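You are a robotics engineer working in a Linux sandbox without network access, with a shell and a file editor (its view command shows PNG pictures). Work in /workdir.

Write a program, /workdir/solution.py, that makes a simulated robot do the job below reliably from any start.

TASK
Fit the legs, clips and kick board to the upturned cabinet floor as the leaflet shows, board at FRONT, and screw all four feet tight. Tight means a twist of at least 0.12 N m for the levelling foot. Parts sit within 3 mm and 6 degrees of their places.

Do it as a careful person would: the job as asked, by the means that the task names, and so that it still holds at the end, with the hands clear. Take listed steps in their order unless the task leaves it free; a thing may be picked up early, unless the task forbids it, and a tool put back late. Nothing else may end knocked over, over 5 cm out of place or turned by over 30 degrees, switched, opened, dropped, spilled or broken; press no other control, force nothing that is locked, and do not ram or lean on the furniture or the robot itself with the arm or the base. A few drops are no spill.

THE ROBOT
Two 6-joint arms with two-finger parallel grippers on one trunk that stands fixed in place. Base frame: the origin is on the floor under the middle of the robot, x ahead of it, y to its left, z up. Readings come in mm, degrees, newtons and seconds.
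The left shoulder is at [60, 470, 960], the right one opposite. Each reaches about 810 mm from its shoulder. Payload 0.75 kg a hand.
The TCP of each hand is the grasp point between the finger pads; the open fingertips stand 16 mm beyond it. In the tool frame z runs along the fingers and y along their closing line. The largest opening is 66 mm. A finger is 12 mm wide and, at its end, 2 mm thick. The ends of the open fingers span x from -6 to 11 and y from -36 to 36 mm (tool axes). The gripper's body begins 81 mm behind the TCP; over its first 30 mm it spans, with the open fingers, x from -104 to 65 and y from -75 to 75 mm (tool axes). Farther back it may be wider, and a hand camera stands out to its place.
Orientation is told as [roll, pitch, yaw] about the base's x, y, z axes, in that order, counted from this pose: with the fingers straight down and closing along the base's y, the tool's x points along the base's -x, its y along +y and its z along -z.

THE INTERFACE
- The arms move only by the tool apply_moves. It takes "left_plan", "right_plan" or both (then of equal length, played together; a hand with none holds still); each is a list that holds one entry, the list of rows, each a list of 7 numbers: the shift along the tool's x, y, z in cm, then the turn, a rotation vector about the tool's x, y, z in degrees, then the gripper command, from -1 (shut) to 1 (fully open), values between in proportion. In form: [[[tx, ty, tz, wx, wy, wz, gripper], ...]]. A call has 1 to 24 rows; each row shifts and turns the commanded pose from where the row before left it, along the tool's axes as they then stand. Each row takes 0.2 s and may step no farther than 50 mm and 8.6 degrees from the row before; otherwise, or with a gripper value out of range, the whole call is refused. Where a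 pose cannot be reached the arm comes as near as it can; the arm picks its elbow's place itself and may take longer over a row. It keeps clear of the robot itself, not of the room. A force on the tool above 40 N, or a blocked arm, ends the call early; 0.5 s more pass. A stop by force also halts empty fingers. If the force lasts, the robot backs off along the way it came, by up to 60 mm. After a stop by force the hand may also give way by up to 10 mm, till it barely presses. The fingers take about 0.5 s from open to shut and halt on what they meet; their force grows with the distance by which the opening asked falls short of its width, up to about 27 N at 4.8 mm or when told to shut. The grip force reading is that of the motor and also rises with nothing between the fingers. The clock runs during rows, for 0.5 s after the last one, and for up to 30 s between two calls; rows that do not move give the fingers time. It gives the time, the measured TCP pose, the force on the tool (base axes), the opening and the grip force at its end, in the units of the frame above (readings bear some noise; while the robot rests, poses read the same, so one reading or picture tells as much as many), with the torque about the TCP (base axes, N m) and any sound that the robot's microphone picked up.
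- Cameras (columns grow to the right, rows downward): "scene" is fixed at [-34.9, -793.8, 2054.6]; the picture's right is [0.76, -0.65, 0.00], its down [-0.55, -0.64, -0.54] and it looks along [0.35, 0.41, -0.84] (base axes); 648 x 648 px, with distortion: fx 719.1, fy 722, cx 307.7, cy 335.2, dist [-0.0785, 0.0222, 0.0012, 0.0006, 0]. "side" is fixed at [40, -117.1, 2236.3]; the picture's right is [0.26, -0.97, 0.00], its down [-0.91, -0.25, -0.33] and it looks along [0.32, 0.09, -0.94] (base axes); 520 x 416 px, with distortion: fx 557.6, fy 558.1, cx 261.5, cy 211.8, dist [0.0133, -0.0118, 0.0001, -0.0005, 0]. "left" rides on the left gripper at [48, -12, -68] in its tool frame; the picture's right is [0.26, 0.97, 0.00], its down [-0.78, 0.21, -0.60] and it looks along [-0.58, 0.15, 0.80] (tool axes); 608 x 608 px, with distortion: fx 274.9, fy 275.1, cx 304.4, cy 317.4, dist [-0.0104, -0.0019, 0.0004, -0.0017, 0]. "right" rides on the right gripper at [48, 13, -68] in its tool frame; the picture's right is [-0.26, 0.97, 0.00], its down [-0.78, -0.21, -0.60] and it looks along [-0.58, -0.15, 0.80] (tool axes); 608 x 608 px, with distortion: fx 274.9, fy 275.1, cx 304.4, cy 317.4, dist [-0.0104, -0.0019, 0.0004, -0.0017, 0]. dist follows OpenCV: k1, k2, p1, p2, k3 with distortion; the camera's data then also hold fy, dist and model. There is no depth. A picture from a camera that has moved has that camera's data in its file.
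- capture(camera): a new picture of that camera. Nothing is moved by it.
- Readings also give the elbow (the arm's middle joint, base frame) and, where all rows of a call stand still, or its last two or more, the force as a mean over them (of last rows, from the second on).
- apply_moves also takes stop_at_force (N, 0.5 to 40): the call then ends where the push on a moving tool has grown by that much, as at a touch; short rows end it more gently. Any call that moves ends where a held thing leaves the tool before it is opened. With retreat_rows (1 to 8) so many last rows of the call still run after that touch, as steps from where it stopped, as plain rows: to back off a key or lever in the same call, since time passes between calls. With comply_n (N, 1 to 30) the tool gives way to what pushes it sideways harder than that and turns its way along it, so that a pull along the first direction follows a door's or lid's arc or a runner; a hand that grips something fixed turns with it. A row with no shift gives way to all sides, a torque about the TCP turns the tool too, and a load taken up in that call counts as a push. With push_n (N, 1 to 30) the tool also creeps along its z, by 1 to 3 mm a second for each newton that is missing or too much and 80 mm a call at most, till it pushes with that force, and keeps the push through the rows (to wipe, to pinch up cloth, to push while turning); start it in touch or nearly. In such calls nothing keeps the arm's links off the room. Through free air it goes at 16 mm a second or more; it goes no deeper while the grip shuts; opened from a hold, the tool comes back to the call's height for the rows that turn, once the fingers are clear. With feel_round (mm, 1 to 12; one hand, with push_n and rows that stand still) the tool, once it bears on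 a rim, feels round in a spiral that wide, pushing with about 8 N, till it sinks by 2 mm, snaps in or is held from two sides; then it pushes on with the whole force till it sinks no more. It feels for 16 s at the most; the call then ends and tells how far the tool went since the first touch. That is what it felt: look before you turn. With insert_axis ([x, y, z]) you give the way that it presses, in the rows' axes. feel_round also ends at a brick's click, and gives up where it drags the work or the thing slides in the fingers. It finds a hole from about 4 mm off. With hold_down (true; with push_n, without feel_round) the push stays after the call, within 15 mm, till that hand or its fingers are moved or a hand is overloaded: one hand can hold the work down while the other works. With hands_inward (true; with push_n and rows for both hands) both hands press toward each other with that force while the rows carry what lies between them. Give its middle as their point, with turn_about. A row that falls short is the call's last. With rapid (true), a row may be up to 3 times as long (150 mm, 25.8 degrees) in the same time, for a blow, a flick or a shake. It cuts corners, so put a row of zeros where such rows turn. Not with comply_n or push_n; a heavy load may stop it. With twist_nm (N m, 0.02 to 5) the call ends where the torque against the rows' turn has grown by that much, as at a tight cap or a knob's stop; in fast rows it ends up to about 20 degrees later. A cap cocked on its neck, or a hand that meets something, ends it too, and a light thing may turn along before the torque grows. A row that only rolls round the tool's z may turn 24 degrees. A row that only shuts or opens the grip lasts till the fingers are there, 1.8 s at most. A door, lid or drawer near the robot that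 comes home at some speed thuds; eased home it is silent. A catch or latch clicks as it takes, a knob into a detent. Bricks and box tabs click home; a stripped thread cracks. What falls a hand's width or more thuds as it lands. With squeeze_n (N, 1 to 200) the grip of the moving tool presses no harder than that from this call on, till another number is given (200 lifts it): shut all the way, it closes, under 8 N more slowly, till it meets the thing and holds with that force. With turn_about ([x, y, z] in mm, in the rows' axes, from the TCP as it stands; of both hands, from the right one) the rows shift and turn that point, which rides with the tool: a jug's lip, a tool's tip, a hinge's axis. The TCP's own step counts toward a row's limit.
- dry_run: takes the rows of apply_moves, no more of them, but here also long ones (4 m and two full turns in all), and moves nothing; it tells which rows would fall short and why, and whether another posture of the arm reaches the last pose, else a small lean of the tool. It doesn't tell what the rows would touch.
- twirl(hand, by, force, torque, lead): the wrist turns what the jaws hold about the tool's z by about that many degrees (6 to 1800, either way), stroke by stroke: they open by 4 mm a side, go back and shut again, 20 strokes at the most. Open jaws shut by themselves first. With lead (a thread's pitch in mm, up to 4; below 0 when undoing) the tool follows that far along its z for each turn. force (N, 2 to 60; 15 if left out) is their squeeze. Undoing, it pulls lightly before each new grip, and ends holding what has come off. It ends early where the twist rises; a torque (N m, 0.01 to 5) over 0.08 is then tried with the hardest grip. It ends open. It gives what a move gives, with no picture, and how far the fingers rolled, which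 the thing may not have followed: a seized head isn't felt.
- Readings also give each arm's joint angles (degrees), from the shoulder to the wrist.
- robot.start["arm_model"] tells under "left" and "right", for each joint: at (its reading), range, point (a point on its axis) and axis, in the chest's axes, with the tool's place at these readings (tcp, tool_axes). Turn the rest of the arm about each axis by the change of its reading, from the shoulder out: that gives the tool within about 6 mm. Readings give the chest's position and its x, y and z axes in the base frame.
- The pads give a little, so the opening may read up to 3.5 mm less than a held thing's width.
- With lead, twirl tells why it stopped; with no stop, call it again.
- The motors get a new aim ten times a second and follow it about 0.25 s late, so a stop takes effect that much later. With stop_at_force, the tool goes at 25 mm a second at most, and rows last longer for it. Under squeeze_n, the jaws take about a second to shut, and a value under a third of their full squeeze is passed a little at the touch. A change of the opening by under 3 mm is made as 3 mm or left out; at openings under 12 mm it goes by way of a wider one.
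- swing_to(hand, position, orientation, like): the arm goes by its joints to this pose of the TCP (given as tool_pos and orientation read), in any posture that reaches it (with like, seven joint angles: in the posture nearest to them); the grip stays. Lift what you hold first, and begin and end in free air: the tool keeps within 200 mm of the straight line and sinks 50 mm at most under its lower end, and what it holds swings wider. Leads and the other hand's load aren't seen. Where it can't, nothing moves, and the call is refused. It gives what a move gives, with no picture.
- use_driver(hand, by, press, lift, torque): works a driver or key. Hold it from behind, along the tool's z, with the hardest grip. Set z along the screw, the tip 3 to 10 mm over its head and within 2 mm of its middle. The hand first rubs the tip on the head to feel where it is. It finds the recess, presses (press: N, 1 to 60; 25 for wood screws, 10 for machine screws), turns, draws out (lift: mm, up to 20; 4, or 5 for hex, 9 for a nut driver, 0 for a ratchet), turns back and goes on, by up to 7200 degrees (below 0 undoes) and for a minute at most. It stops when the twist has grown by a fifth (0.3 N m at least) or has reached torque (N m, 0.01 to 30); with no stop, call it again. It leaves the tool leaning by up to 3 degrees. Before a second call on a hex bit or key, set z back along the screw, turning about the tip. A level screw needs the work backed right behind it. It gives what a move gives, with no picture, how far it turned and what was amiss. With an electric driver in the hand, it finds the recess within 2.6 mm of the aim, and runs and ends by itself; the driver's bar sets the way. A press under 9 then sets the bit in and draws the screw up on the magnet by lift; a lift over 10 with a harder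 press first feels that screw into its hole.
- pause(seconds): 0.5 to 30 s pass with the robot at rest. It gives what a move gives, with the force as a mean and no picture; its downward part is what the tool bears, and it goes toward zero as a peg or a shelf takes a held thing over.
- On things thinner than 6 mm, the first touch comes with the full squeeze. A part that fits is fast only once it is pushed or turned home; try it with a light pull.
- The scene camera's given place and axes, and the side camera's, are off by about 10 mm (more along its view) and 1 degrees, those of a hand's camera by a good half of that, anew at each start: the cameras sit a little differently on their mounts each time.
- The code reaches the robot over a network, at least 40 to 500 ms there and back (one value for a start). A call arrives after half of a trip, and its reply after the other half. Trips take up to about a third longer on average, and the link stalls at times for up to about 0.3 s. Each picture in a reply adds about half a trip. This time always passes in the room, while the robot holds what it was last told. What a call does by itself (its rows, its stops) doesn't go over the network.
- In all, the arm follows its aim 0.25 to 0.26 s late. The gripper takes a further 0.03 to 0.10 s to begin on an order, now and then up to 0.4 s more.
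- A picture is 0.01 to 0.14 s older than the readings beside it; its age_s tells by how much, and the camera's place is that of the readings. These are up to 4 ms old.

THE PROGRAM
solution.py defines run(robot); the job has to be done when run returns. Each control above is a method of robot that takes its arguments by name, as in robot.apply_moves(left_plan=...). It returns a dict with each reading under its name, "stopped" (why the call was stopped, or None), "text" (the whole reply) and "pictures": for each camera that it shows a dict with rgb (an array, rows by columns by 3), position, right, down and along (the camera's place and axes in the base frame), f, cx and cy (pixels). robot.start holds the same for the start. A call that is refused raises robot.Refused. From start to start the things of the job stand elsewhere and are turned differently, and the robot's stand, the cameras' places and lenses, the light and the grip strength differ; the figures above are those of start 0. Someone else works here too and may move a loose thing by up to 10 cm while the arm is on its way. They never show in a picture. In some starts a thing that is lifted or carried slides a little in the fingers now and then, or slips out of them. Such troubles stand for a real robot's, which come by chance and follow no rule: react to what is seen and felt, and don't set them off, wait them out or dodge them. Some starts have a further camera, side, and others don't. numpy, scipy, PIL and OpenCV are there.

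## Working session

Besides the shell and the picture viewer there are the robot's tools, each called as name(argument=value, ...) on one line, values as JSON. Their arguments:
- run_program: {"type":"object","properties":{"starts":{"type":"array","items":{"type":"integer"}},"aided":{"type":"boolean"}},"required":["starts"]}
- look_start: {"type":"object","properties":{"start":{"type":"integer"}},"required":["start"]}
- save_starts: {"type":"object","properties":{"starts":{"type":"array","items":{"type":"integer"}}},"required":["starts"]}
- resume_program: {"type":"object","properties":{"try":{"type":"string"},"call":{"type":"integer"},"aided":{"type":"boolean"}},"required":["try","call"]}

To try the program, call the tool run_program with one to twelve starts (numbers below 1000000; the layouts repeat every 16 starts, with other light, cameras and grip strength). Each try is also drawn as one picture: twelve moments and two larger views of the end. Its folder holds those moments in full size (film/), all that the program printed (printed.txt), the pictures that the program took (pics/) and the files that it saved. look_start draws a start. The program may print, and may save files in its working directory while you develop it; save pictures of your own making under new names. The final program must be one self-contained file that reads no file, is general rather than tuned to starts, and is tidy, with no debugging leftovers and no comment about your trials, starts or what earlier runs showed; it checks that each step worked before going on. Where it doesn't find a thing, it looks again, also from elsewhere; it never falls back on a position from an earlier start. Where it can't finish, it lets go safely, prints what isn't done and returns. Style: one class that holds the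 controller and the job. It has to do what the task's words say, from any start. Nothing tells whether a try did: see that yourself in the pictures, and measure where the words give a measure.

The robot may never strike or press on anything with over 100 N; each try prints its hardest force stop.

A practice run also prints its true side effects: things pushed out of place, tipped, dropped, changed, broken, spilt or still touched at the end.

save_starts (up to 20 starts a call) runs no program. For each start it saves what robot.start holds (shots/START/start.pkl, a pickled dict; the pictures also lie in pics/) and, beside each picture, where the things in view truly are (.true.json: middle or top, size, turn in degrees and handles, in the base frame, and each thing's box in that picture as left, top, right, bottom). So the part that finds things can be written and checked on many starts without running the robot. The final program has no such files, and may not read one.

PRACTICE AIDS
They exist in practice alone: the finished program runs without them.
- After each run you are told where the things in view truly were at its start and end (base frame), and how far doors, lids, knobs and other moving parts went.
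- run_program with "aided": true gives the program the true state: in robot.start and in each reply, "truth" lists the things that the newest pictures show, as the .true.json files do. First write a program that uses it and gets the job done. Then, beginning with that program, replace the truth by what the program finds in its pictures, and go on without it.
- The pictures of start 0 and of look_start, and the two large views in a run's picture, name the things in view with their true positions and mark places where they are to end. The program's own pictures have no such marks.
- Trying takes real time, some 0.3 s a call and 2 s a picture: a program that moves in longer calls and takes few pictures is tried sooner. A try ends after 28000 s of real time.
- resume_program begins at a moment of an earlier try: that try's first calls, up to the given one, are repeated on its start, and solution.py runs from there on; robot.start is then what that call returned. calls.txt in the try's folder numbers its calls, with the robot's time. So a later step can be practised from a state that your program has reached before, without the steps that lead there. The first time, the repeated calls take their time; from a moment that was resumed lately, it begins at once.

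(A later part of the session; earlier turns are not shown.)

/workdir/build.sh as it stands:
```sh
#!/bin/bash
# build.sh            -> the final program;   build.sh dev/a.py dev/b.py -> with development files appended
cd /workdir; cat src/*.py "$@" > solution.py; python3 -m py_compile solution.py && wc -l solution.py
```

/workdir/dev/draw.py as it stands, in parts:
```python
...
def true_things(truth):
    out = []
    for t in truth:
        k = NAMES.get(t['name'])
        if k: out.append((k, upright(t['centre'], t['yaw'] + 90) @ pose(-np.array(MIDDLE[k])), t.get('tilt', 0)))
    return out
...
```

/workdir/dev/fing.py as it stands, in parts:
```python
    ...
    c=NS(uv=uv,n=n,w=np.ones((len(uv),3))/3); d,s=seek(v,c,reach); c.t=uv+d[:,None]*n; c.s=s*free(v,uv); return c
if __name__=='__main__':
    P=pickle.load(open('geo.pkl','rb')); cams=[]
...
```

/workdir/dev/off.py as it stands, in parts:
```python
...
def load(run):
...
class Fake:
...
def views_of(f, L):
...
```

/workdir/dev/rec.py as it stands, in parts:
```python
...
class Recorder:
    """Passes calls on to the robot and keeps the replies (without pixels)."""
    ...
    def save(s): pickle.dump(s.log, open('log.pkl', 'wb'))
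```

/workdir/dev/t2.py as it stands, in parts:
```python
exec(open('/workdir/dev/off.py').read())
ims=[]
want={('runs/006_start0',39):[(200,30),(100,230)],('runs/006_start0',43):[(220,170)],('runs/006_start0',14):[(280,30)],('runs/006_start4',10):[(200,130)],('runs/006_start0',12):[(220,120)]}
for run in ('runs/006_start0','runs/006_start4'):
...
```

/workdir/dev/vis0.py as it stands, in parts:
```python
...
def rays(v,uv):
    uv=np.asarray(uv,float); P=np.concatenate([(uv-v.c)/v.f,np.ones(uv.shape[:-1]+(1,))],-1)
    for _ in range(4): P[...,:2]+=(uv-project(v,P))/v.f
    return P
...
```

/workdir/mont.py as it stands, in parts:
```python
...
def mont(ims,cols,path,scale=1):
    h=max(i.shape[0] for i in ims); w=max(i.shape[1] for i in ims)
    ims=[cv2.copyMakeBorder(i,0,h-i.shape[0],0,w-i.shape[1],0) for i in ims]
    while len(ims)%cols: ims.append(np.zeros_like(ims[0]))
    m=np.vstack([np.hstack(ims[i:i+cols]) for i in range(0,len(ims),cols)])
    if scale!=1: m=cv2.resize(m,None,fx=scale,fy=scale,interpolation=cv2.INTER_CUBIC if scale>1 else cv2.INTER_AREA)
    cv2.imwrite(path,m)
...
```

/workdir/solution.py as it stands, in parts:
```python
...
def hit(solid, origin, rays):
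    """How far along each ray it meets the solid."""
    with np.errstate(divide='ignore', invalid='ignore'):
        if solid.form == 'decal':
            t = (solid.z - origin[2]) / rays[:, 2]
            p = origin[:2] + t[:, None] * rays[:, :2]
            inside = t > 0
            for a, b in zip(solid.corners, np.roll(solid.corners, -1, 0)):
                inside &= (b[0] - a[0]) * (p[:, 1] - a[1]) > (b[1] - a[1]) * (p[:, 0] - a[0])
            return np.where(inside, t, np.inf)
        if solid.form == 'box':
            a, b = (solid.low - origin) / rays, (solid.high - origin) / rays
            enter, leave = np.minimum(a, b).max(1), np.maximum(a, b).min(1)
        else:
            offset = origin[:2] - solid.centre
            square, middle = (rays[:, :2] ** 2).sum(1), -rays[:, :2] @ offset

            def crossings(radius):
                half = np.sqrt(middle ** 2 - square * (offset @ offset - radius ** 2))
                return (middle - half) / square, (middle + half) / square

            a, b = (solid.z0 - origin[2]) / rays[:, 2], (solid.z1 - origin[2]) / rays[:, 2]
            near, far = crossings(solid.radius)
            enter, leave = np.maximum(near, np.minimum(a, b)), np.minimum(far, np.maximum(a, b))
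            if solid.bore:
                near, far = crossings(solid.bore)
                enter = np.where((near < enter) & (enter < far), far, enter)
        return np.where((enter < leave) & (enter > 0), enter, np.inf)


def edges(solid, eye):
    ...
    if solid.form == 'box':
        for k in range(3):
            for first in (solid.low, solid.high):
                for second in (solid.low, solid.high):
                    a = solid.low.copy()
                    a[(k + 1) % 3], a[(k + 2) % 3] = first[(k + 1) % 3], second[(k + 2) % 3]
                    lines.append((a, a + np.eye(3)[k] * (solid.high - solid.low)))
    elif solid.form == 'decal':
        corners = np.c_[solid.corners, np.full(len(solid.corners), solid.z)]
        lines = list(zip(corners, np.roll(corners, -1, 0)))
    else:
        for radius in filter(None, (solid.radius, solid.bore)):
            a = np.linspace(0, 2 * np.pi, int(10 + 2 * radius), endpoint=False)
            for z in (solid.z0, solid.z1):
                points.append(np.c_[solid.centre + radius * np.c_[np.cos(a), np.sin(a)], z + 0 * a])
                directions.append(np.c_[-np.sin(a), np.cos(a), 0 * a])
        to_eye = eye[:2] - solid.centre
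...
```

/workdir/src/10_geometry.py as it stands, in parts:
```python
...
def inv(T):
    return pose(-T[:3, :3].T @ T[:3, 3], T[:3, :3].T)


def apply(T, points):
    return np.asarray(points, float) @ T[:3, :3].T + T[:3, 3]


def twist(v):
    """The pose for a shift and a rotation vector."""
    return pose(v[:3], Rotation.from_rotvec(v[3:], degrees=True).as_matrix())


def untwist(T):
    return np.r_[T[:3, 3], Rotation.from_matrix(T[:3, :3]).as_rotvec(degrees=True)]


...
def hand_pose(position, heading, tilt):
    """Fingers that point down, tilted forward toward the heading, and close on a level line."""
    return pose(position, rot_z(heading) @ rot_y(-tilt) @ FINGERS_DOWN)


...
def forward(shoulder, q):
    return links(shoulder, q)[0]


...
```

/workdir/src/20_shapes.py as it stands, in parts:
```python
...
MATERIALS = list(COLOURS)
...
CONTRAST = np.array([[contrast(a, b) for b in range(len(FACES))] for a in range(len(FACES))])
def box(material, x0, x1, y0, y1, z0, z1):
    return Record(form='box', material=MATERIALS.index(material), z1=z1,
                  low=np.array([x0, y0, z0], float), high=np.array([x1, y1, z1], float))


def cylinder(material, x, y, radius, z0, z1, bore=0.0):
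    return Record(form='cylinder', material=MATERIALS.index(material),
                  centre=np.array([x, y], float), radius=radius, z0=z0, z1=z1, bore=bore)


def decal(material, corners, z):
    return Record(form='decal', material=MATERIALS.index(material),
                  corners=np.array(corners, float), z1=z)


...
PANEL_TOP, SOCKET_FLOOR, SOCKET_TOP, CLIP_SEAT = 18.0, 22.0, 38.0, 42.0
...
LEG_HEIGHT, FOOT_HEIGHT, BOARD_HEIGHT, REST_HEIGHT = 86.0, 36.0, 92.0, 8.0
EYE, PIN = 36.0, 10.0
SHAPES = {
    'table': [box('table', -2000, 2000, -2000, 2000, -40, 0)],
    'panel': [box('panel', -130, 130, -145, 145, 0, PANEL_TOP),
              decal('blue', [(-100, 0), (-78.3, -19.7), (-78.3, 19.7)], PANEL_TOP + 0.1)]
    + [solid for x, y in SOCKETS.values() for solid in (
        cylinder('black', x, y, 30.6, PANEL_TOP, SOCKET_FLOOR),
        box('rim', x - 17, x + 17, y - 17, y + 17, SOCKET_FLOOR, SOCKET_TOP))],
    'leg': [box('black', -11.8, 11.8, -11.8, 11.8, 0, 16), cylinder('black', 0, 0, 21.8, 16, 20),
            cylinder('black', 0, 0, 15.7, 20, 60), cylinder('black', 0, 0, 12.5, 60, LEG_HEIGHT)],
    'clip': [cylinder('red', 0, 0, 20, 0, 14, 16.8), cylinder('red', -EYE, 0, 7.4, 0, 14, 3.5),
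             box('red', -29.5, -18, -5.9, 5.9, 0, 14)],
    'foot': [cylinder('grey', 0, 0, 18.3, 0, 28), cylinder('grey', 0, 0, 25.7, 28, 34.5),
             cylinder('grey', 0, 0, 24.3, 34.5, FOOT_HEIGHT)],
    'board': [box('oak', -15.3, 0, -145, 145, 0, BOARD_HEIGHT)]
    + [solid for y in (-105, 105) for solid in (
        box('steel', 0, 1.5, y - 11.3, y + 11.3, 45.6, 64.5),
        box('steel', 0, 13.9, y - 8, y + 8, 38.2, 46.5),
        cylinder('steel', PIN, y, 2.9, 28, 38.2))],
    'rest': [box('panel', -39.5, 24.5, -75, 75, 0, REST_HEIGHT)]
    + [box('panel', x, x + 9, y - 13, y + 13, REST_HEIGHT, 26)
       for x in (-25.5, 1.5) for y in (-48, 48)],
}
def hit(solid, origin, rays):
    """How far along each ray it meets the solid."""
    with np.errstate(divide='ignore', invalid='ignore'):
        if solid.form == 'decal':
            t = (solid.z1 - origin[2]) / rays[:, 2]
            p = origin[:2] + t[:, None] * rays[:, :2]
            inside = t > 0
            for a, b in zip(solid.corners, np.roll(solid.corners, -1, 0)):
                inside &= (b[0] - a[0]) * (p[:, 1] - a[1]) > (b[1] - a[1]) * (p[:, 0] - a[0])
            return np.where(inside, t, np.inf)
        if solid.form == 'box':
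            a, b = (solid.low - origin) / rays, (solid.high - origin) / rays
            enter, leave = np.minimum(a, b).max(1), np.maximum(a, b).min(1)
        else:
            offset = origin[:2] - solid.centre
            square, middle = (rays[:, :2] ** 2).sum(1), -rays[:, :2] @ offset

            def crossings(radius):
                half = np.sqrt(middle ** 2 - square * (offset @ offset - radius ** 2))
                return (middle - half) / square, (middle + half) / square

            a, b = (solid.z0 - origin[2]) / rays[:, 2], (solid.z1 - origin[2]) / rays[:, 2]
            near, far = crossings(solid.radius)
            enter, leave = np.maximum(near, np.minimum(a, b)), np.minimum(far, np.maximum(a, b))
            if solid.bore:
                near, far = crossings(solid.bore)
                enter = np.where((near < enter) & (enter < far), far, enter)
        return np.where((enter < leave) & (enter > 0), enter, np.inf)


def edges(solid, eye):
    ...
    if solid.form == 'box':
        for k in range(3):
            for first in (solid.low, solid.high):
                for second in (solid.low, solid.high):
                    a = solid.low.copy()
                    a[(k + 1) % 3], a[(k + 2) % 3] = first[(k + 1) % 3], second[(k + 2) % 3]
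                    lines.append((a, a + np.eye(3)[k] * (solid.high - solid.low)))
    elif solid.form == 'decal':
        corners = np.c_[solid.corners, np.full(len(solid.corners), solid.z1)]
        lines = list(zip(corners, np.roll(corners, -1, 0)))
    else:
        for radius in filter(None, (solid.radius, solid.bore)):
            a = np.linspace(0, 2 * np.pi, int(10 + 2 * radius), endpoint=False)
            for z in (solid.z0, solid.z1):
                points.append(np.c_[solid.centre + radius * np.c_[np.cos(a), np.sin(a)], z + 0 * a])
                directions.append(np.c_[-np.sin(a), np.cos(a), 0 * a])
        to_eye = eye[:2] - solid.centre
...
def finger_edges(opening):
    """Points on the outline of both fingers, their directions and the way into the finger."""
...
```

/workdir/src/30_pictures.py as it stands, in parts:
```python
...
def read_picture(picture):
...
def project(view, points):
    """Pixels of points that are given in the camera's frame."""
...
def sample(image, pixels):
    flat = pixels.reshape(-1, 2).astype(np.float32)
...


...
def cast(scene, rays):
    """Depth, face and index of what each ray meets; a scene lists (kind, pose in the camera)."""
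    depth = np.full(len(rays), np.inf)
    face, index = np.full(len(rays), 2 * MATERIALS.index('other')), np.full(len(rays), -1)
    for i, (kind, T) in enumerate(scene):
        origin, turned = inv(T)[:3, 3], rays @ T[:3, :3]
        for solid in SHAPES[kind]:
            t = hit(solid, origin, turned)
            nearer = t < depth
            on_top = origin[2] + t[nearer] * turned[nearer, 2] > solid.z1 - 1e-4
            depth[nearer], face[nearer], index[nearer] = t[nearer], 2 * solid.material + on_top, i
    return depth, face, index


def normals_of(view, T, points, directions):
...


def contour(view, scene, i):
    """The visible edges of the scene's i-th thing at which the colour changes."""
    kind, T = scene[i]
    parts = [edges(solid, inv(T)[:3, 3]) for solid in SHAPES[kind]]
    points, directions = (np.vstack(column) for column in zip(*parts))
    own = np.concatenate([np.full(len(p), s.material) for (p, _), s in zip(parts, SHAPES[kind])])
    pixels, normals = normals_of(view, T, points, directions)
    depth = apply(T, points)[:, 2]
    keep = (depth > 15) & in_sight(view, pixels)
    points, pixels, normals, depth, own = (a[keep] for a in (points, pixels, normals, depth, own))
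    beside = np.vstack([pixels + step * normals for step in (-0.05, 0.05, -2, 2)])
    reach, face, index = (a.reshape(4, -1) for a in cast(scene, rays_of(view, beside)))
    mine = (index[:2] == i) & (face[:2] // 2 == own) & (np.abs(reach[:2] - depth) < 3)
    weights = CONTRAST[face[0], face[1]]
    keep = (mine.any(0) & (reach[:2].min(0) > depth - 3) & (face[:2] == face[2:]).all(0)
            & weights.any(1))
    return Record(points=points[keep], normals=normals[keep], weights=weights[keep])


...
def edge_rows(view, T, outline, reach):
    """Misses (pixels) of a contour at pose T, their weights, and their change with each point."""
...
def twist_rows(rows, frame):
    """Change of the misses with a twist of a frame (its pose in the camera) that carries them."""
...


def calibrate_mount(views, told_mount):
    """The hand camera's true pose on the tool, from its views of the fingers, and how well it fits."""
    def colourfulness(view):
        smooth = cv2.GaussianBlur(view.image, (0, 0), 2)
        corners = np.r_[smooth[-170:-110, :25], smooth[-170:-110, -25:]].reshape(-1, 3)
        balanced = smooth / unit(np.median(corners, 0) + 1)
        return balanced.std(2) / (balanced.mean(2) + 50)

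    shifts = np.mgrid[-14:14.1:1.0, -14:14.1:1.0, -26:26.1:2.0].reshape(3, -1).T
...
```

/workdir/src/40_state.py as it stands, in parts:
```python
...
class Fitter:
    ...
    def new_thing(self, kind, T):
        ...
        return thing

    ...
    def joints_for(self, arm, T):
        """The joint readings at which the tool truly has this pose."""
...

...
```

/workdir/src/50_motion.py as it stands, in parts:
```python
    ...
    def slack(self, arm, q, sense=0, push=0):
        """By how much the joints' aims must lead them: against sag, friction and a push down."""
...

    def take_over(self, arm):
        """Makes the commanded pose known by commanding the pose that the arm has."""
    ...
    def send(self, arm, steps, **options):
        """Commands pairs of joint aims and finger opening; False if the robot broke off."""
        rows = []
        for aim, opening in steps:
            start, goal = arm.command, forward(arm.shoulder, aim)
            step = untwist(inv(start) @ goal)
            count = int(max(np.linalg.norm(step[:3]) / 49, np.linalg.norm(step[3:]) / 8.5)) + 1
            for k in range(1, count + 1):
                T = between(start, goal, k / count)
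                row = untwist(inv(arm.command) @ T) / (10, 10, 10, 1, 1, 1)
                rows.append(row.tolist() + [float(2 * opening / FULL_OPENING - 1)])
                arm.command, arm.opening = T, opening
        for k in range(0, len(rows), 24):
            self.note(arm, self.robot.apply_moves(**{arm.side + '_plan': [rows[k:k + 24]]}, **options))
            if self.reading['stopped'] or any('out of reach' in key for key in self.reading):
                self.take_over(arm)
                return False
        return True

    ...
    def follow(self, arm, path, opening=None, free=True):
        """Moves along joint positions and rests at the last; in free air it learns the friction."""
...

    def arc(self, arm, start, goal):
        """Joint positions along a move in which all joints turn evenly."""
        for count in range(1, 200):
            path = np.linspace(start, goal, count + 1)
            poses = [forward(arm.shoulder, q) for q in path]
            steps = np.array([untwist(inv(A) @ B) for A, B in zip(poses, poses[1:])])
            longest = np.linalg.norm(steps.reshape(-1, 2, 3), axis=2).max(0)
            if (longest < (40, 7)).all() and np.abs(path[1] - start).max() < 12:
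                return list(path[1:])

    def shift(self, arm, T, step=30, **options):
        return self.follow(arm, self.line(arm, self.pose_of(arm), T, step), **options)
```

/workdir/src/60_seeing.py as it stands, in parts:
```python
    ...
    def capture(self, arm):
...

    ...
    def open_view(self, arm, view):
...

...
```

View /workdir/v/a.png

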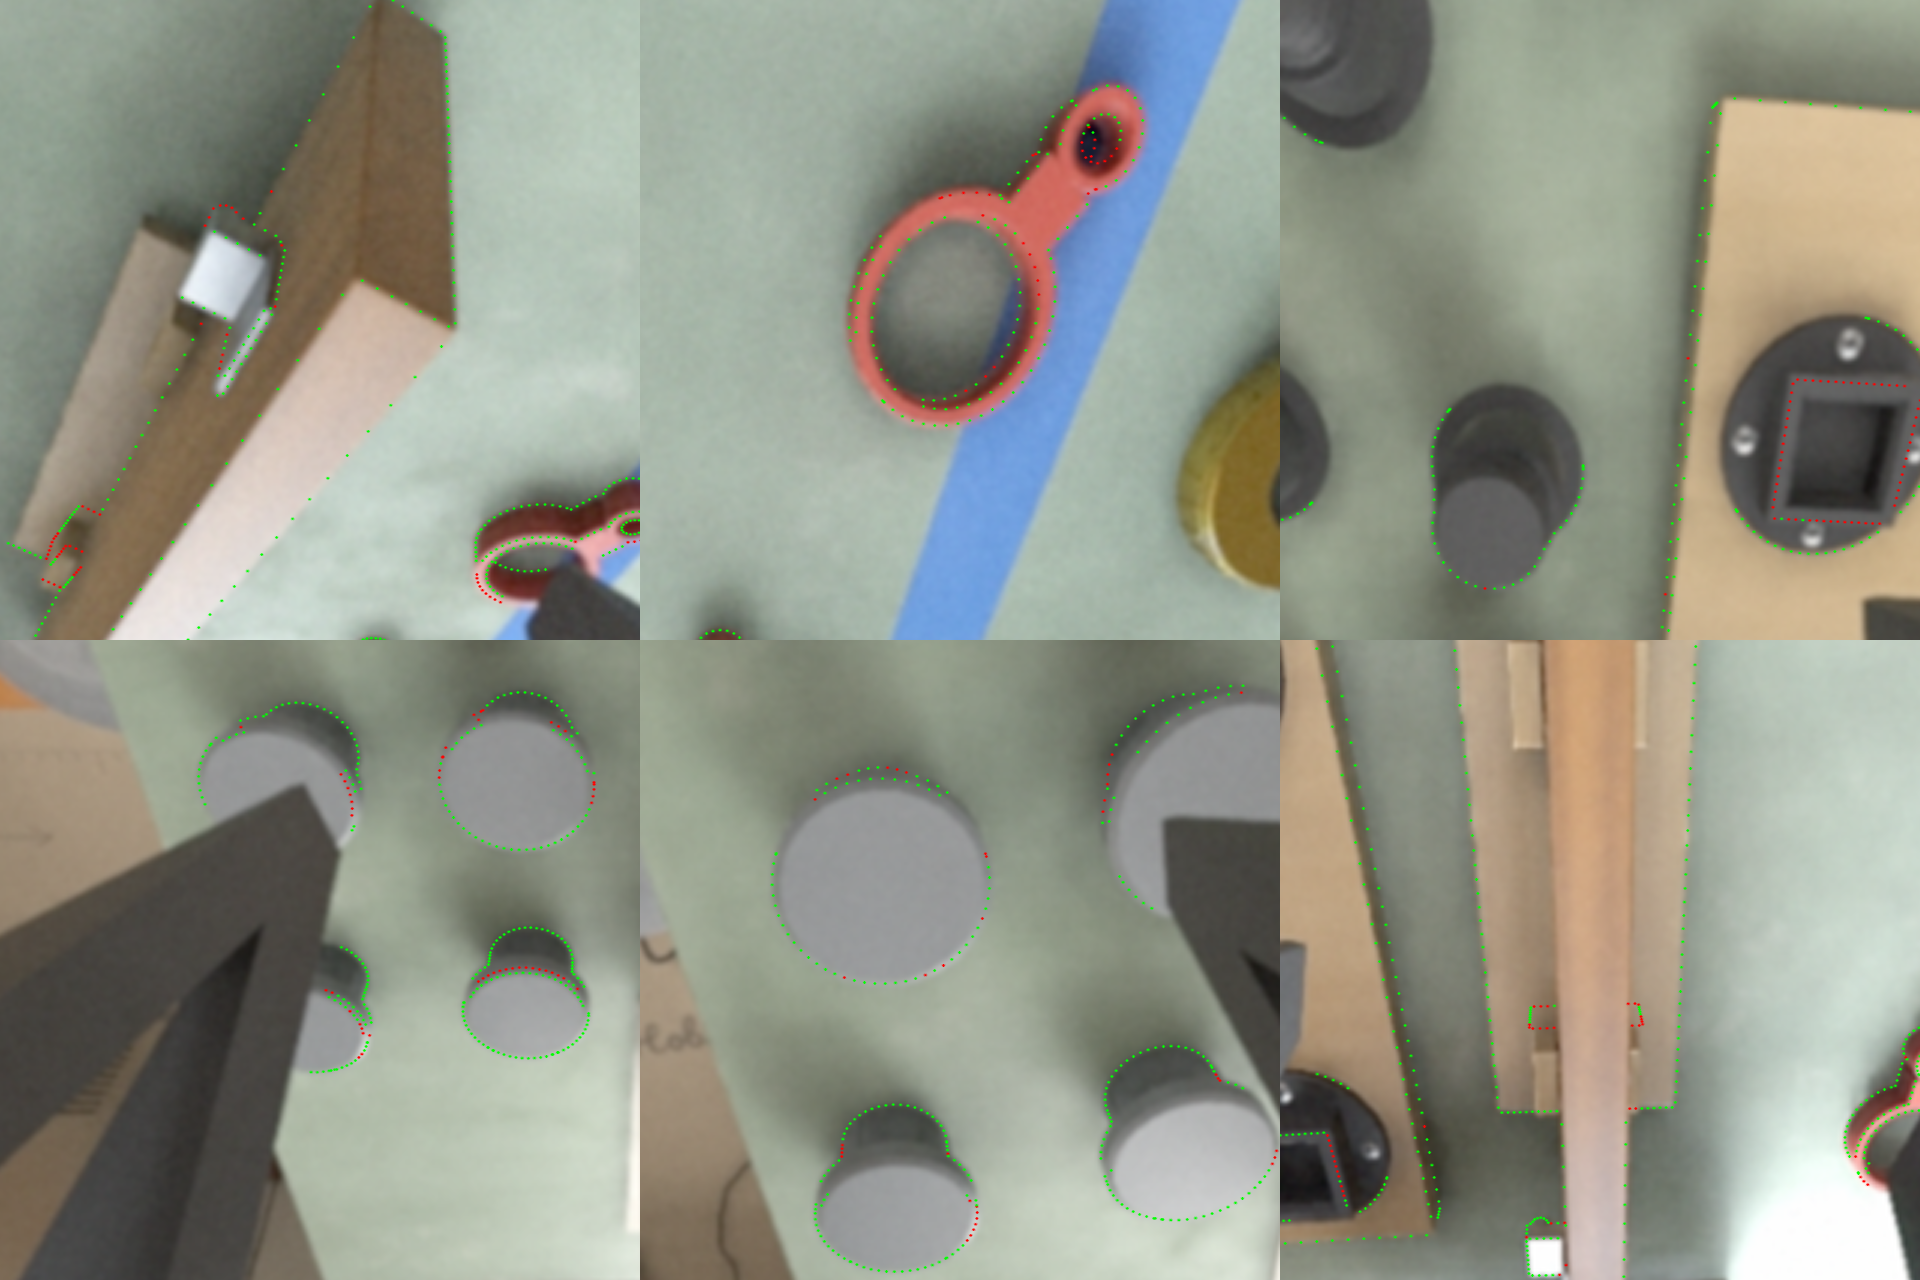

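```bash
cd /workdir && python3 - <<'E'
s=open('src/30_pictures.py').read()
s=s.replace("& (face[:2] == face[2:]).all(0)\n","& ~CONTRAST[face[:2], face[2:]].any((0, 2))\n")
s=s.replace("turned[nearer, 2] > solid.z1 - 1e-4","turned[nearer, 2] > solid.lit - 1e-4")
open('src/30_pictures.py','w').write(s)
s=open('src/20_shapes.py').read()
s=s.replace("MATERIALS.index(material), z1=z1,","MATERIALS.index(material), lit=z1,").replace("corners=np.array(corners, float), z1=z)","corners=np.array(corners, float), z=z, lit=z)").replace("(solid.z1 - origin[2]) / rays[:, 2]\n            p","(solid.z - origin[2]) / rays[:, 2]\n            p").replace("len(solid.corners), solid.z1)","len(solid.corners), solid.z)")
s=s.replace('''def cylinder(material, x, y, radius, z0, z1, bore=0.0):
    return Record(form='cylinder', material=MATERIALS.index(material),
''','''def cylinder(material, x, y, radius, z0, z1, bore=0.0, shaded=False):
    return Record(form='cylinder', material=MATERIALS.index(material), lit=z1 + shaded,
''').replace("cylinder('grey', 0, 0, 25.7, 28, 34.5),","cylinder('grey', 0, 0, 25.7, 28, 34.5, shaded=True),").replace("for y in (-48, 48)","for y in (-58, 58)")
open('src/20_shapes.py','w').write(s)
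E
cat > dev/t3.py <<'E'
exec(open('/workdir/dev/off.py').read())
import collections
D=collections.defaultdict(list)
def stats(f,arm,v):
    scene=f.scene(arm)
    for i,th in enumerate(f.things):
        if not th.seen: continue
        o=contour(v,scene,i); T=scene[i][1]; r=edge_rows(v,T,o,2.5); sl=r.slope@T[:3,:3]
        for p,m,w,s,d in zip(o.points,r.miss,r.weight,sl,r.points[:,2]):
            if w<0.1 or d>220: continue
            for j,so in enumerate(SHAPES[th.kind]):
                if so.form=='cylinder':
                    q=p[:2]-so.centre; rr=np.linalg.norm(q)
                    for R in (so.radius,so.bore):
                        if R and abs(rr-R)<1e-3 and so.z0-1e-3<=p[2]<=so.z1+1e-3:
                            key=(th.kind,'cyl',R,round(p[2],1) if min(abs(p[2]-so.z0),abs(p[2]-so.z1))<1e-3 else 'side'); D[key].append((s[:2]@q/rr,s[2],-m))
                elif so.form=='box':
                    at=(np.abs(p-so.low)<1e-3)*-1+(np.abs(p-so.high)<1e-3)
                    if (at!=0).sum()==2 and (p>so.low-1e-3).all() and (p<so.high+1e-3).all():
                        size=tuple((so.high-so.low).round(1).tolist())
                        if at[2]: k=0 if at[0] else 1; D[(th.kind,size,'xy'[k]+(str(at[k]) if th.kind in('board','rest') and k==0 else ''),round(p[2],1))].append((s[k]*at[k],s[2],-m))
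                        else: D[(th.kind,size,'x,y','side')].append((s[0]*at[0],s[1]*at[1],-m))
def report():
    for k in sorted(D,key=str):
        a=np.array(D[k])
        if len(a)<25: continue
        w=np.ones(len(a))
        for _ in range(5):
            x=np.linalg.solve((a[:,:2].T*w)@a[:,:2]+np.diag([1,0.05*len(a)]),(a[:,:2].T*w)@a[:,2]); e=a[:,2]-a[:,:2]@x; w=1/(1+(e/0.6)**2)
        print(tuple(float(v) if isinstance(v,np.floating) else v for v in k),len(a),'out,up',x,'mad',round(np.median(np.abs(e)),2))
if __name__=='__main__':
  for run in ('runs/006_start0','runs/006_start4','runs/006_start10','runs/006_start12'):
    L=load(run); f=Fitter(Fake(L)); V=views_of(f,L)
    tt=true_things(L[0]['reply']['truth']); tt.sort(key=lambda t:['panel','board','rest','leg','foot','clip'].index(t[0]))
    for k,T,_ in tt: f.new_thing(k,T)
    if run[-1]=='0' and run[-2]=='t':
        G=pickle.load(open('geo.pkl','rb'))
        for i,g in enumerate(G):
            h='left' if i<23 else 'right'; arm=f.arms[i>=23]
            if i in (1,2,24,25,16,17,18) or i>=29+3: continue
            v=read_picture(g['pics'][h]); v.read=v.told@inv(arm.told_mount); v.opening=66; v.n=100+i; V[h].append(v)
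    for arm in f.arms:
        arm.mount,sh=calibrate_mount(V[arm.side][:5],arm.told_mount)
        for v in V[arm.side]:
            f.open_view(arm,v); s=f.fit(arm,v); stats(f,arm,v)
  report()
E
python3 dev/t3.py
```

```text
('board', 'cyl', 2.9, 'side') 31 out,up [-0.12 -0.  ] mad 0.28
('board', 'cyl', 2.9, 28.0) 49 out,up [-0.59  0.16] mad 0.3
('board', (1.5, 22.6, 18.9), 'x,y', 'side') 136 out,up [ 0.38 -0.17] mad 0.5
('board', (1.5, 22.6, 18.9), 'x-1', 64.5) 48 out,up [ 0.1  -0.45] mad 0.2
('board', (1.5, 22.6, 18.9), 'x1', 64.5) 32 out,up [ 0.26 -0.27] mad 0.41
('board', (13.9, 16.0, 8.3), 'x,y', 'side') 38 out,up [-0.18  0.03] mad 0.34
('board', (13.9, 16.0, 8.3), 'x1', 38.2) 33 out,up [-0.36  0.57] mad 0.17
('board', (13.9, 16.0, 8.3), 'x1', 46.5) 111 out,up [-0.21 -0.26] mad 0.45
('board', (13.9, 16.0, 8.3), 'y', 38.2) 35 out,up [-0.09  0.63] mad 0.39
('board', (13.9, 16.0, 8.3), 'y', 46.5) 122 out,up [0.04 0.24] mad 0.21
('board', (15.3, 290.0, 92.0), 'x,y', 'side') 569 out,up [-0.11 -0.01] mad 0.28
('board', (15.3, 290.0, 92.0), 'x-1', 0.0) 131 out,up [-0.01  0.12] mad 0.25
('board', (15.3, 290.0, 92.0), 'x-1', 92.0) 517 out,up [ 0.32 -0.04] mad 0.22
('board', (15.3, 290.0, 92.0), 'x1', 0.0) 131 out,up [-0.1   0.09] mad 0.18
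('board', (15.3, 290.0, 92.0), 'x1', 92.0) 509 out,up [-0.02  0.09] mad 0.29
('board', (15.3, 290.0, 92.0), 'y', 0.0) 42 out,up [-0.12 -0.01] mad 0.11
('board', (15.3, 290.0, 92.0), 'y', 92.0) 124 out,up [-0.07  0.15] mad 0.31
('clip', 'cyl', 16.8, 0.0) 135 out,up [0.11 0.27] mad 0.25
('clip', 'cyl', 16.8, 14.0) 349 out,up [-0.02  0.13] mad 0.32
('clip', 'cyl', 20, 'side') 31 out,up [ 0.27 -0.  ] mad 0.31
('clip', 'cyl', 20, 0.0) 136 out,up [0.23 0.11] mad 0.22
('clip', 'cyl', 20, 14.0) 352 out,up [ 0.28 -0.37] mad 0.25
('clip', 'cyl', 3.5, 14.0) 115 out,up [ 0.31 -0.67] mad 0.71
('clip', 'cyl', 7.4, 'side') 35 out,up [0.25 0.  ] mad 0.24
('clip', 'cyl', 7.4, 0.0) 94 out,up [0.03 0.14] mad 0.2
('clip', 'cyl', 7.4, 14.0) 184 out,up [0.29 0.23] mad 0.22
('clip', (11.5, 11.8, 14.0), 'y', 0.0) 33 out,up [-0.19  0.02] mad 0.31
('clip', (11.5, 11.8, 14.0), 'y', 14.0) 101 out,up [0.18 0.13] mad 0.17
('foot', 'cyl', 18.3, 0.0) 51 out,up [0.42 0.06] mad 0.26
('foot', 'cyl', 24.3, 36.0) 144 out,up [-0.29  0.23] mad 0.3
('foot', 'cyl', 25.7, 28.0) 74 out,up [ 0.15 -0.2 ] mad 0.39
('foot', 'cyl', 25.7, 34.5) 26 out,up [ 0.09 -0.01] mad 0.33
('leg', 'cyl', 12.5, 'side') 276 out,up [0.34 0.  ] mad 0.25
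('leg', 'cyl', 12.5, 86.0) 676 out,up [ 0.11 -0.39] mad 0.35
('leg', 'cyl', 15.7, 'side') 390 out,up [0.16 0.  ] mad 0.19
('leg', 'cyl', 15.7, 60.0) 279 out,up [-0.04 -0.32] mad 0.3
('leg', 'cyl', 21.8, 'side') 122 out,up [ 0.09 -0.  ] mad 0.12
('leg', 'cyl', 21.8, 16.0) 607 out,up [-0.05 -0.09] mad 0.18
('leg', 'cyl', 21.8, 20.0) 560 out,up [ 0.09 -0.02] mad 0.13
('leg', (23.6, 23.6, 16.0), 'x', 0.0) 67 out,up [-0.2   0.12] mad 0.14
('leg', (23.6, 23.6, 16.0), 'x,y', 'side') 28 out,up [0.23 0.2 ] mad 0.26
('leg', (23.6, 23.6, 16.0), 'y', 0.0) 42 out,up [-0.06  0.47] mad 0.15
('panel', 'cyl', 30.6, 'side') 78 out,up [ 0.24 -0.  ] mad 0.21
('panel', 'cyl', 30.6, 18.0) 767 out,up [0.22 0.21] mad 0.18
('panel', 'cyl', 30.6, 22.0) 545 out,up [ 0.11 -0.5 ] mad 0.18
('panel', (260.0, 290.0, 18.0), 'x', 0.0) 322 out,up [-0.14 -0.16] mad 0.26
('panel', (260.0, 290.0, 18.0), 'x', 18.0) 669 out,up [-0.1   0.05] mad 0.21
('panel', (260.0, 290.0, 18.0), 'x,y', 'side') 76 out,up [-0.07 -0.26] mad 0.26
('panel', (260.0, 290.0, 18.0), 'y', 0.0) 151 out,up [0.09 0.05] mad 0.37
('panel', (260.0, 290.0, 18.0), 'y', 18.0) 451 out,up [ 0.02 -0.27] mad 0.2
('panel', (34.0, 34.0, 16.0), 'x', 38.0) 548 out,up [ 1.03 -0.12] mad 0.23
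('panel', (34.0, 34.0, 16.0), 'y', 38.0) 424 out,up [1.04 0.  ] mad 0.24
('rest', (64.0, 150.0, 8.0), 'x-1', 0.0) 135 out,up [-0.23  0.02] mad 0.16
('rest', (64.0, 150.0, 8.0), 'x-1', 8.0) 137 out,up [ 0.19 -0.05] mad 0.19
('rest', (64.0, 150.0, 8.0), 'x1', 0.0) 132 out,up [-0.14  0.17] mad 0.16
('rest', (64.0, 150.0, 8.0), 'x1', 8.0) 147 out,up [-0.03 -0.51] mad 0.13
('rest', (64.0, 150.0, 8.0), 'y', 8.0) 107 out,up [-0.03  0.07] mad 0.14
('rest', (9.0, 26.0, 18.0), 'x,y', 'side') 76 out,up [-0.32  0.33] mad 0.85
('rest', (9.0, 26.0, 18.0), 'x-1', 26.0) 149 out,up [-0.33 -0.44] mad 0.3
('rest', (9.0, 26.0, 18.0), 'x-1', 8.0) 42 out,up [-0.28 -0.12] mad 0.53
('rest', (9.0, 26.0, 18.0), 'x1', 26.0) 175 out,up [-0.39 -0.88] mad 0.31
('rest', (9.0, 26.0, 18.0), 'x1', 8.0) 52 out,up [-0.05 -0.27] mad 0.6
```

```bash
cd /workdir && python3 - <<'E'
s=open('src/20_shapes.py').read()
for a,b in [("x, y, 30.6, PANEL_TOP, SOCKET_FLOOR)","x, y, 30.8, PANEL_TOP, 21.6)"),("x - 17, x + 17, y - 17, y + 17, SOCKET_FLOOR","x - 18, x + 18, y - 18, y + 18, 21.6"),
 ("0, 0, 21.8, 16, 20)","0, 0, 21.9, 16, 20)"),("0, 0, 15.7, 20, 60)","0, 0, 15.85, 20, 59.7)"),("0, 0, 12.5, 60, LEG_HEIGHT)","0, 0, 12.75, 59.7, 85.6)"),
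 ("0, 0, 20, 0, 14, 16.8)","0, 0, 20.2, 0, 14, 16.8)"),("-EYE, 0, 7.4, 0, 14, 3.5)","-EYE, 0, 7.6, 0, 14, 3.8)"),("-5.9, 5.9","-6, 6"),
 ("0, 0, 18.3, 0, 28)","0, 0, 18.7, 0, 28)"),("25.7, 28, 34.5","25.85, 28, 34.5"),("24.3, 34.5","24.1, 34.5"),("-15.3, 0,","-15.5, 0,"),
 ("y + 11.3, 45.6, 64.5)","y + 11.3, 45.6, 64.2)"),("0, 13.9, y - 8, y + 8, 38.2, 46.5)","0, 13.7, y - 8, y + 8, 38.7, 46.4)"),("PIN, y, 2.9, 28, 38.2)","PIN, y, 2.7, 28.3, 38.7)"),
 ("x, x + 9, y - 13, y + 13, REST_HEIGHT, 26)","x, x + 8.3, y - 13, y + 13, REST_HEIGHT, 25.4)"),("(-25.5, 1.5)","(-25.2, 1.9)")]:
    assert a in s,a
    s=s.replace(a,b)
open('src/20_shapes.py','w').write(s)
E
cat > dev/t4.py <<'E'
exec(open('/workdir/dev/off.py').read())
ims=[]
for run,side in (('runs/006_start10',0),('runs/006_start12',1),('runs/006_start4',0)):
    L=load(run); f=Fitter(Fake(L)); V=views_of(f,L); arm=f.arms[side]
    m,sh=calibrate_mount(V[arm.side],arm.told_mount); print(untwist(inv(arm.told_mount)@m),sh)
    for v in V[arm.side][:4]:
        im=(255 * (v.image[..., ::-1] / 255.) ** 0.6).astype(np.uint8).copy()
        for p in project(v,apply(inv(m),finger_edges(66)[0])): cv2.circle(im,tuple(np.round(p*8).astype(int).tolist()),8,(0,0,255),-1,cv2.LINE_AA,3)
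        ims.append(im[130:])
mont(ims,4,'v/a.png',0.8)
E
python3 dev/t4.py
```

```text
[ 2.75 -3.83 17.72  0.02  0.19  0.26] 0.411764705882353
[-0.04 -7.31 10.3   0.05 -0.77  1.5 ] 0.7955882352941176
[-2.24  0.48  7.63  0.03  0.28 -0.42] 0.8764705882352942
```

View /workdir/v/a.png

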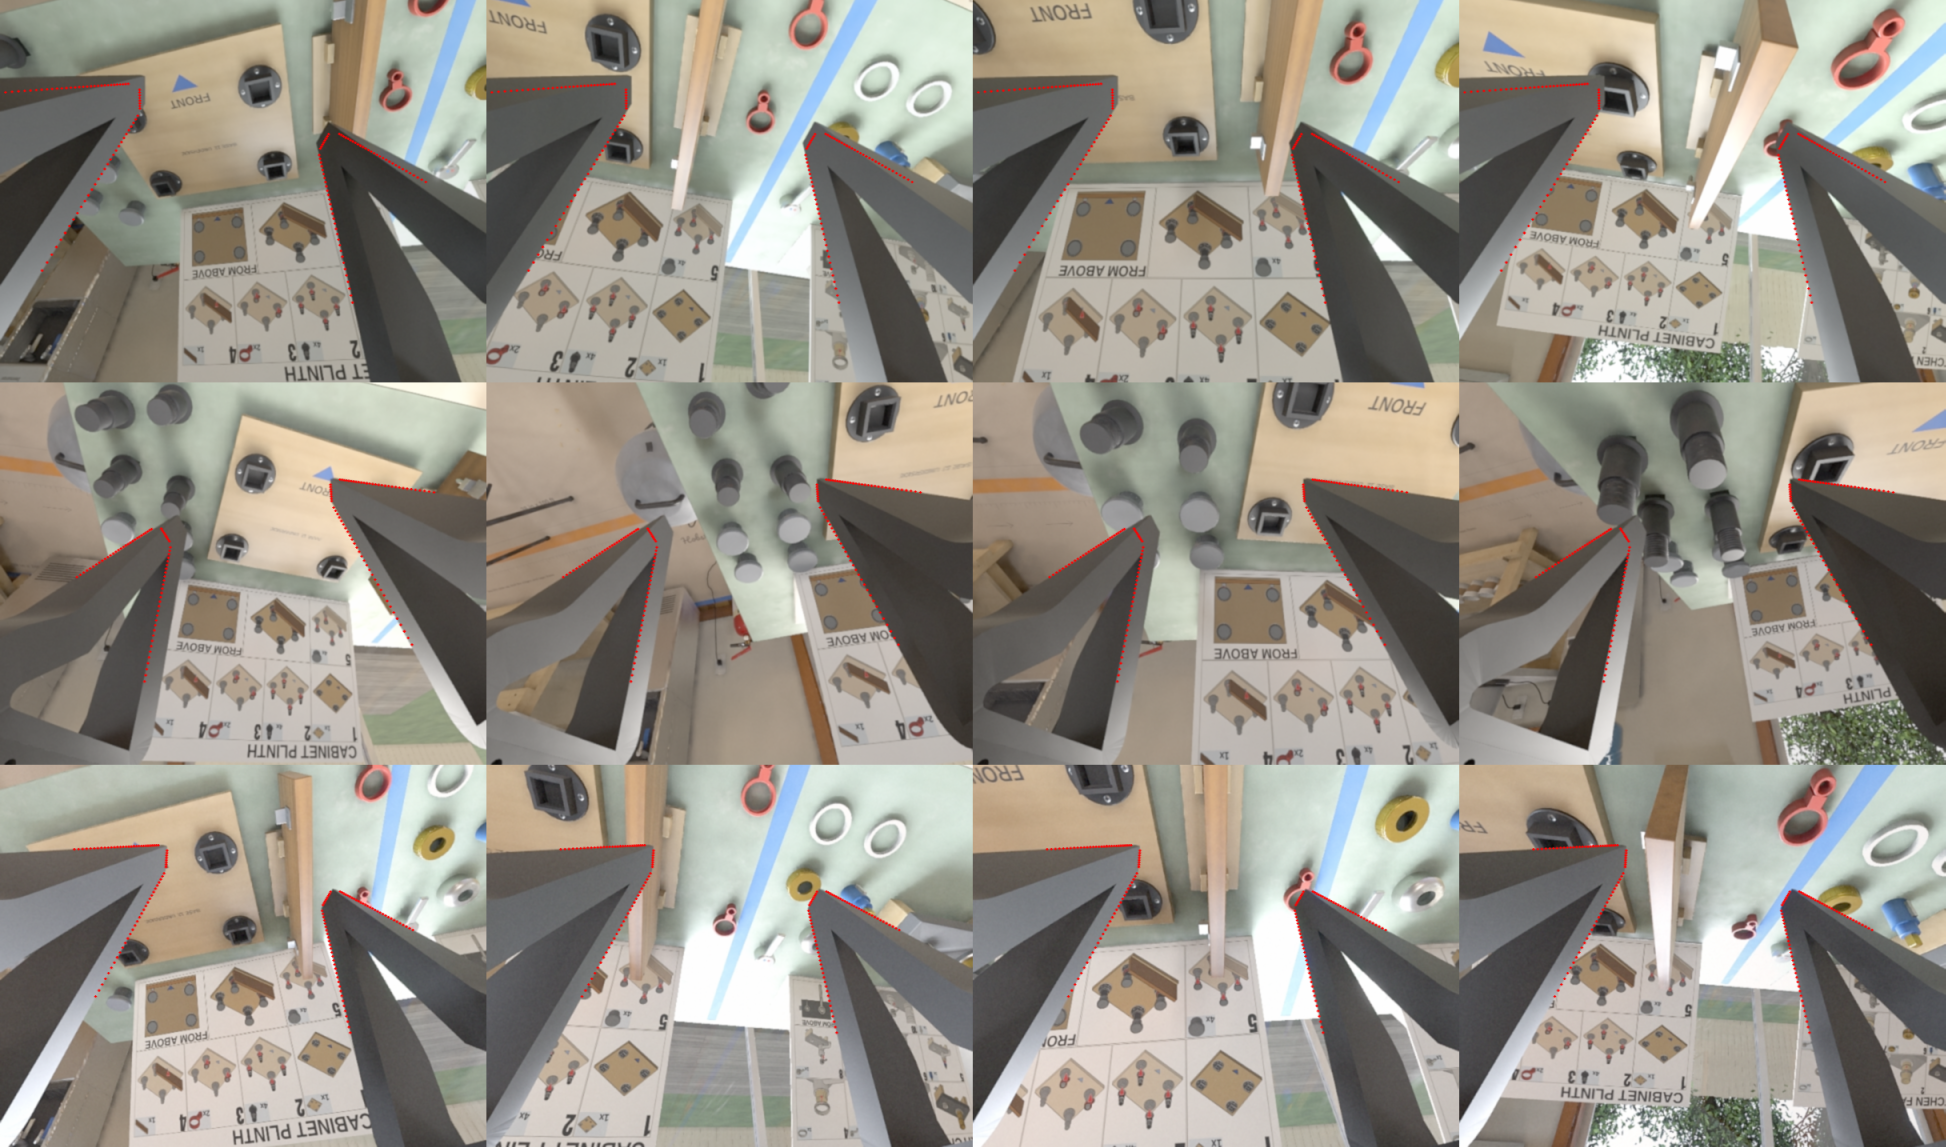

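```bash
cd /workdir && python3 - <<'E'
s=open('src/30_pictures.py').read()
a=s.index("def calibrate_mount")
s=s[:a]+'''def calibrate_mount(views, shut, told_mount):
    """The hand camera's true pose on the tool, and how well it fits the fingers in the views.

    The first view differs from the one with shut fingers only where fingers are or were.
    """
    points, directions, inward = finger_edges(views[0].opening)
    pixels, normals = normals_of(views[0], inv(told_mount), points, directions)
    into = project(views[0], apply(inv(told_mount), points + 0.1 * inward)) - pixels
    normals *= -np.sign((into * normals).sum(1))[:, None]
    outline = Record(points=points, normals=normals, weights=np.full(points.shape, 1 / 3))
    ratio = np.log(views[0].image + 10) - np.log(shut.image + 10)
    changed = np.minimum(np.linalg.norm(ratio - np.median(ratio[:150], (0, 1)), axis=2), 0.4)
    shifts = np.mgrid[-15:15.1:0.8, -15:15.1:0.8, -28:28.1:1.6].reshape(3, -1).T
    pixels = project(views[0], apply(inv(told_mount), points[::3]) - shifts[:, None])
    score = sum(-np.sign(k) * sample(changed, pixels + k * normals[::3]).mean(1) for k in (-6, -2, 2, 6))
    error = np.r_[shifts[np.argmax(score)], 0, 0, 0]
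    prior = 1 / np.array([5, 5, 10, 0.3, 0.3, 0.3]) ** 2
    for reach in (5, 4, 3, 3, 2, 2):
        found = [edge_rows(view, inv(told_mount @ twist(error)), outline, reach) for view in views]
        J = -np.vstack([twist_rows(rows, np.eye(4)) for rows in found])
        weight = np.concatenate([rows.weight for rows in found]) / len(views)
        miss = np.concatenate([rows.miss for rows in found])
        error -= np.linalg.solve(J.T @ (J * weight[:, None]) + np.diag(prior),
                                 J.T @ (weight * miss) + prior * error)
    return told_mount @ twist(error), np.mean([rows.share for rows in found])


'''
open('src/30_pictures.py','w').write(s)
s=open('src/50_motion.py').read()
a=s.index("    def arc("); b=s.index("    def shift(")
s=s[:a]+'''    def arc(self, arm, start, goal):
        """Joint positions along a move in which all joints turn evenly."""
        poses = [forward(arm.shoulder, q) for q in np.linspace(start, goal, 9)]
        steps = np.array([untwist(inv(A) @ B) for A, B in zip(poses, poses[1:])])
        longest = 8 * np.linalg.norm(steps.reshape(-1, 2, 3), axis=2).max(0)
        count = int(max(*longest / (40, 7), np.abs(goal - start).max() / 12)) + 1
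        return list(np.linspace(start, goal, count + 1)[1:])

    def set_fingers(self, arm, opening):
        aim = arm.q + self.slack(arm, arm.q)
        self.send(arm, [(aim, opening)] * 3)

'''+s[b:]
open('src/50_motion.py','w').write(s)
E
cat > dev/x1.py <<'E'


def run(robot):
    R = Recorder(robot); f = Fitter(R); M = []
    try:
        for arm in f.arms:
            f.take_over(arm)
        for arm in f.arms[::-1]:
            o = arm.outward
            for k, (p, h, t) in enumerate((((400, 170, 1020), -30, -5), ((440, 290, 990), 0, -5), ((520, 230, 960), -10, -5), ((330,250,920),-5,20))):
                f.follow(arm, f.arc(arm, arm.q, f.joints_for(arm, hand_pose((p[0], p[1] * o, p[2]), h * o, t))))
                R.capture(camera=arm.side)
                if k == 0:
                    f.set_fingers(arm, 0); R.capture(camera=arm.side); f.set_fingers(arm, 66)
            f.follow(arm, f.arc(arm, arm.q, f.joints_for(arm, hand_pose((260, 450 * arm.outward, 1040), 0, 0))))
    finally:
        R.save()
E
python3 - <<'E'
import pickle
for i in range(16):
    s=pickle.load(open(f'/workdir/shots/{i}/start.pkl','rb')); print(s['left_tool_pos'],s['right_tool_pos'],end=' | ')
E
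sed -i 's/for arm in f.arms\[::-1\]:/for arm in f.arms:/; s/            f.take_over(arm)/            f.take_over(arm)\n            if arm.outward < 0: f.follow(arm, f.arc(arm, arm.q, f.joints_for(arm, hand_pose((260, 450 * arm.outward, 1040), 0, 0))))/' dev/x1.py; ./build.sh dev/rec.py dev/x1.py
```

```text
[281.6, 70.5, 1088.8] [303.3, -739.7, 1023.0] | [327.9, 133.1, 1008.7] [343.6, -698.9, 1056.0] | [277.8, 83.4, 1065.3] [350.4, -228.4, 1040.3] | [371.0, 192.4, 998.3] [331.5, -713.6, 1066.9] | [334.5, 117.0, 1028.4] [314.2, -163.5, 1051.9] | [274.1, 94.8, 1068.6] [327.7, -713.6, 989.7] | [340.7, 95.4, 988.7] [348.4, -231.9, 1059.2] | [278.2, 82.8, 1055.0] [364.2, -205.5, 1029.6] | [336.9, 108.4, 995.9] [308.7, -733.0, 978.5] | [332.8, 122.2, 1056.2] [316.4, -159.1, 1032.5] | [328.4, 133.0, 1050.3] [260.8, -126.6, 1088.2] | [344.1, 83.9, 984.1] [421.4, -262.4, 992.8] | [343.0, 86.1, 1034.2] [301.5, -186.3, 1085.0] | [324.0, 141.7, 994.6] [378.0, -178.1, 990.9] | [343.3, 87.0, 1007.0] [283.8, -757.4, 1052.2] | [330.0, 128.3, 1012.1] [308.0, -737.3, 1059.9] | 870 solution.py
```

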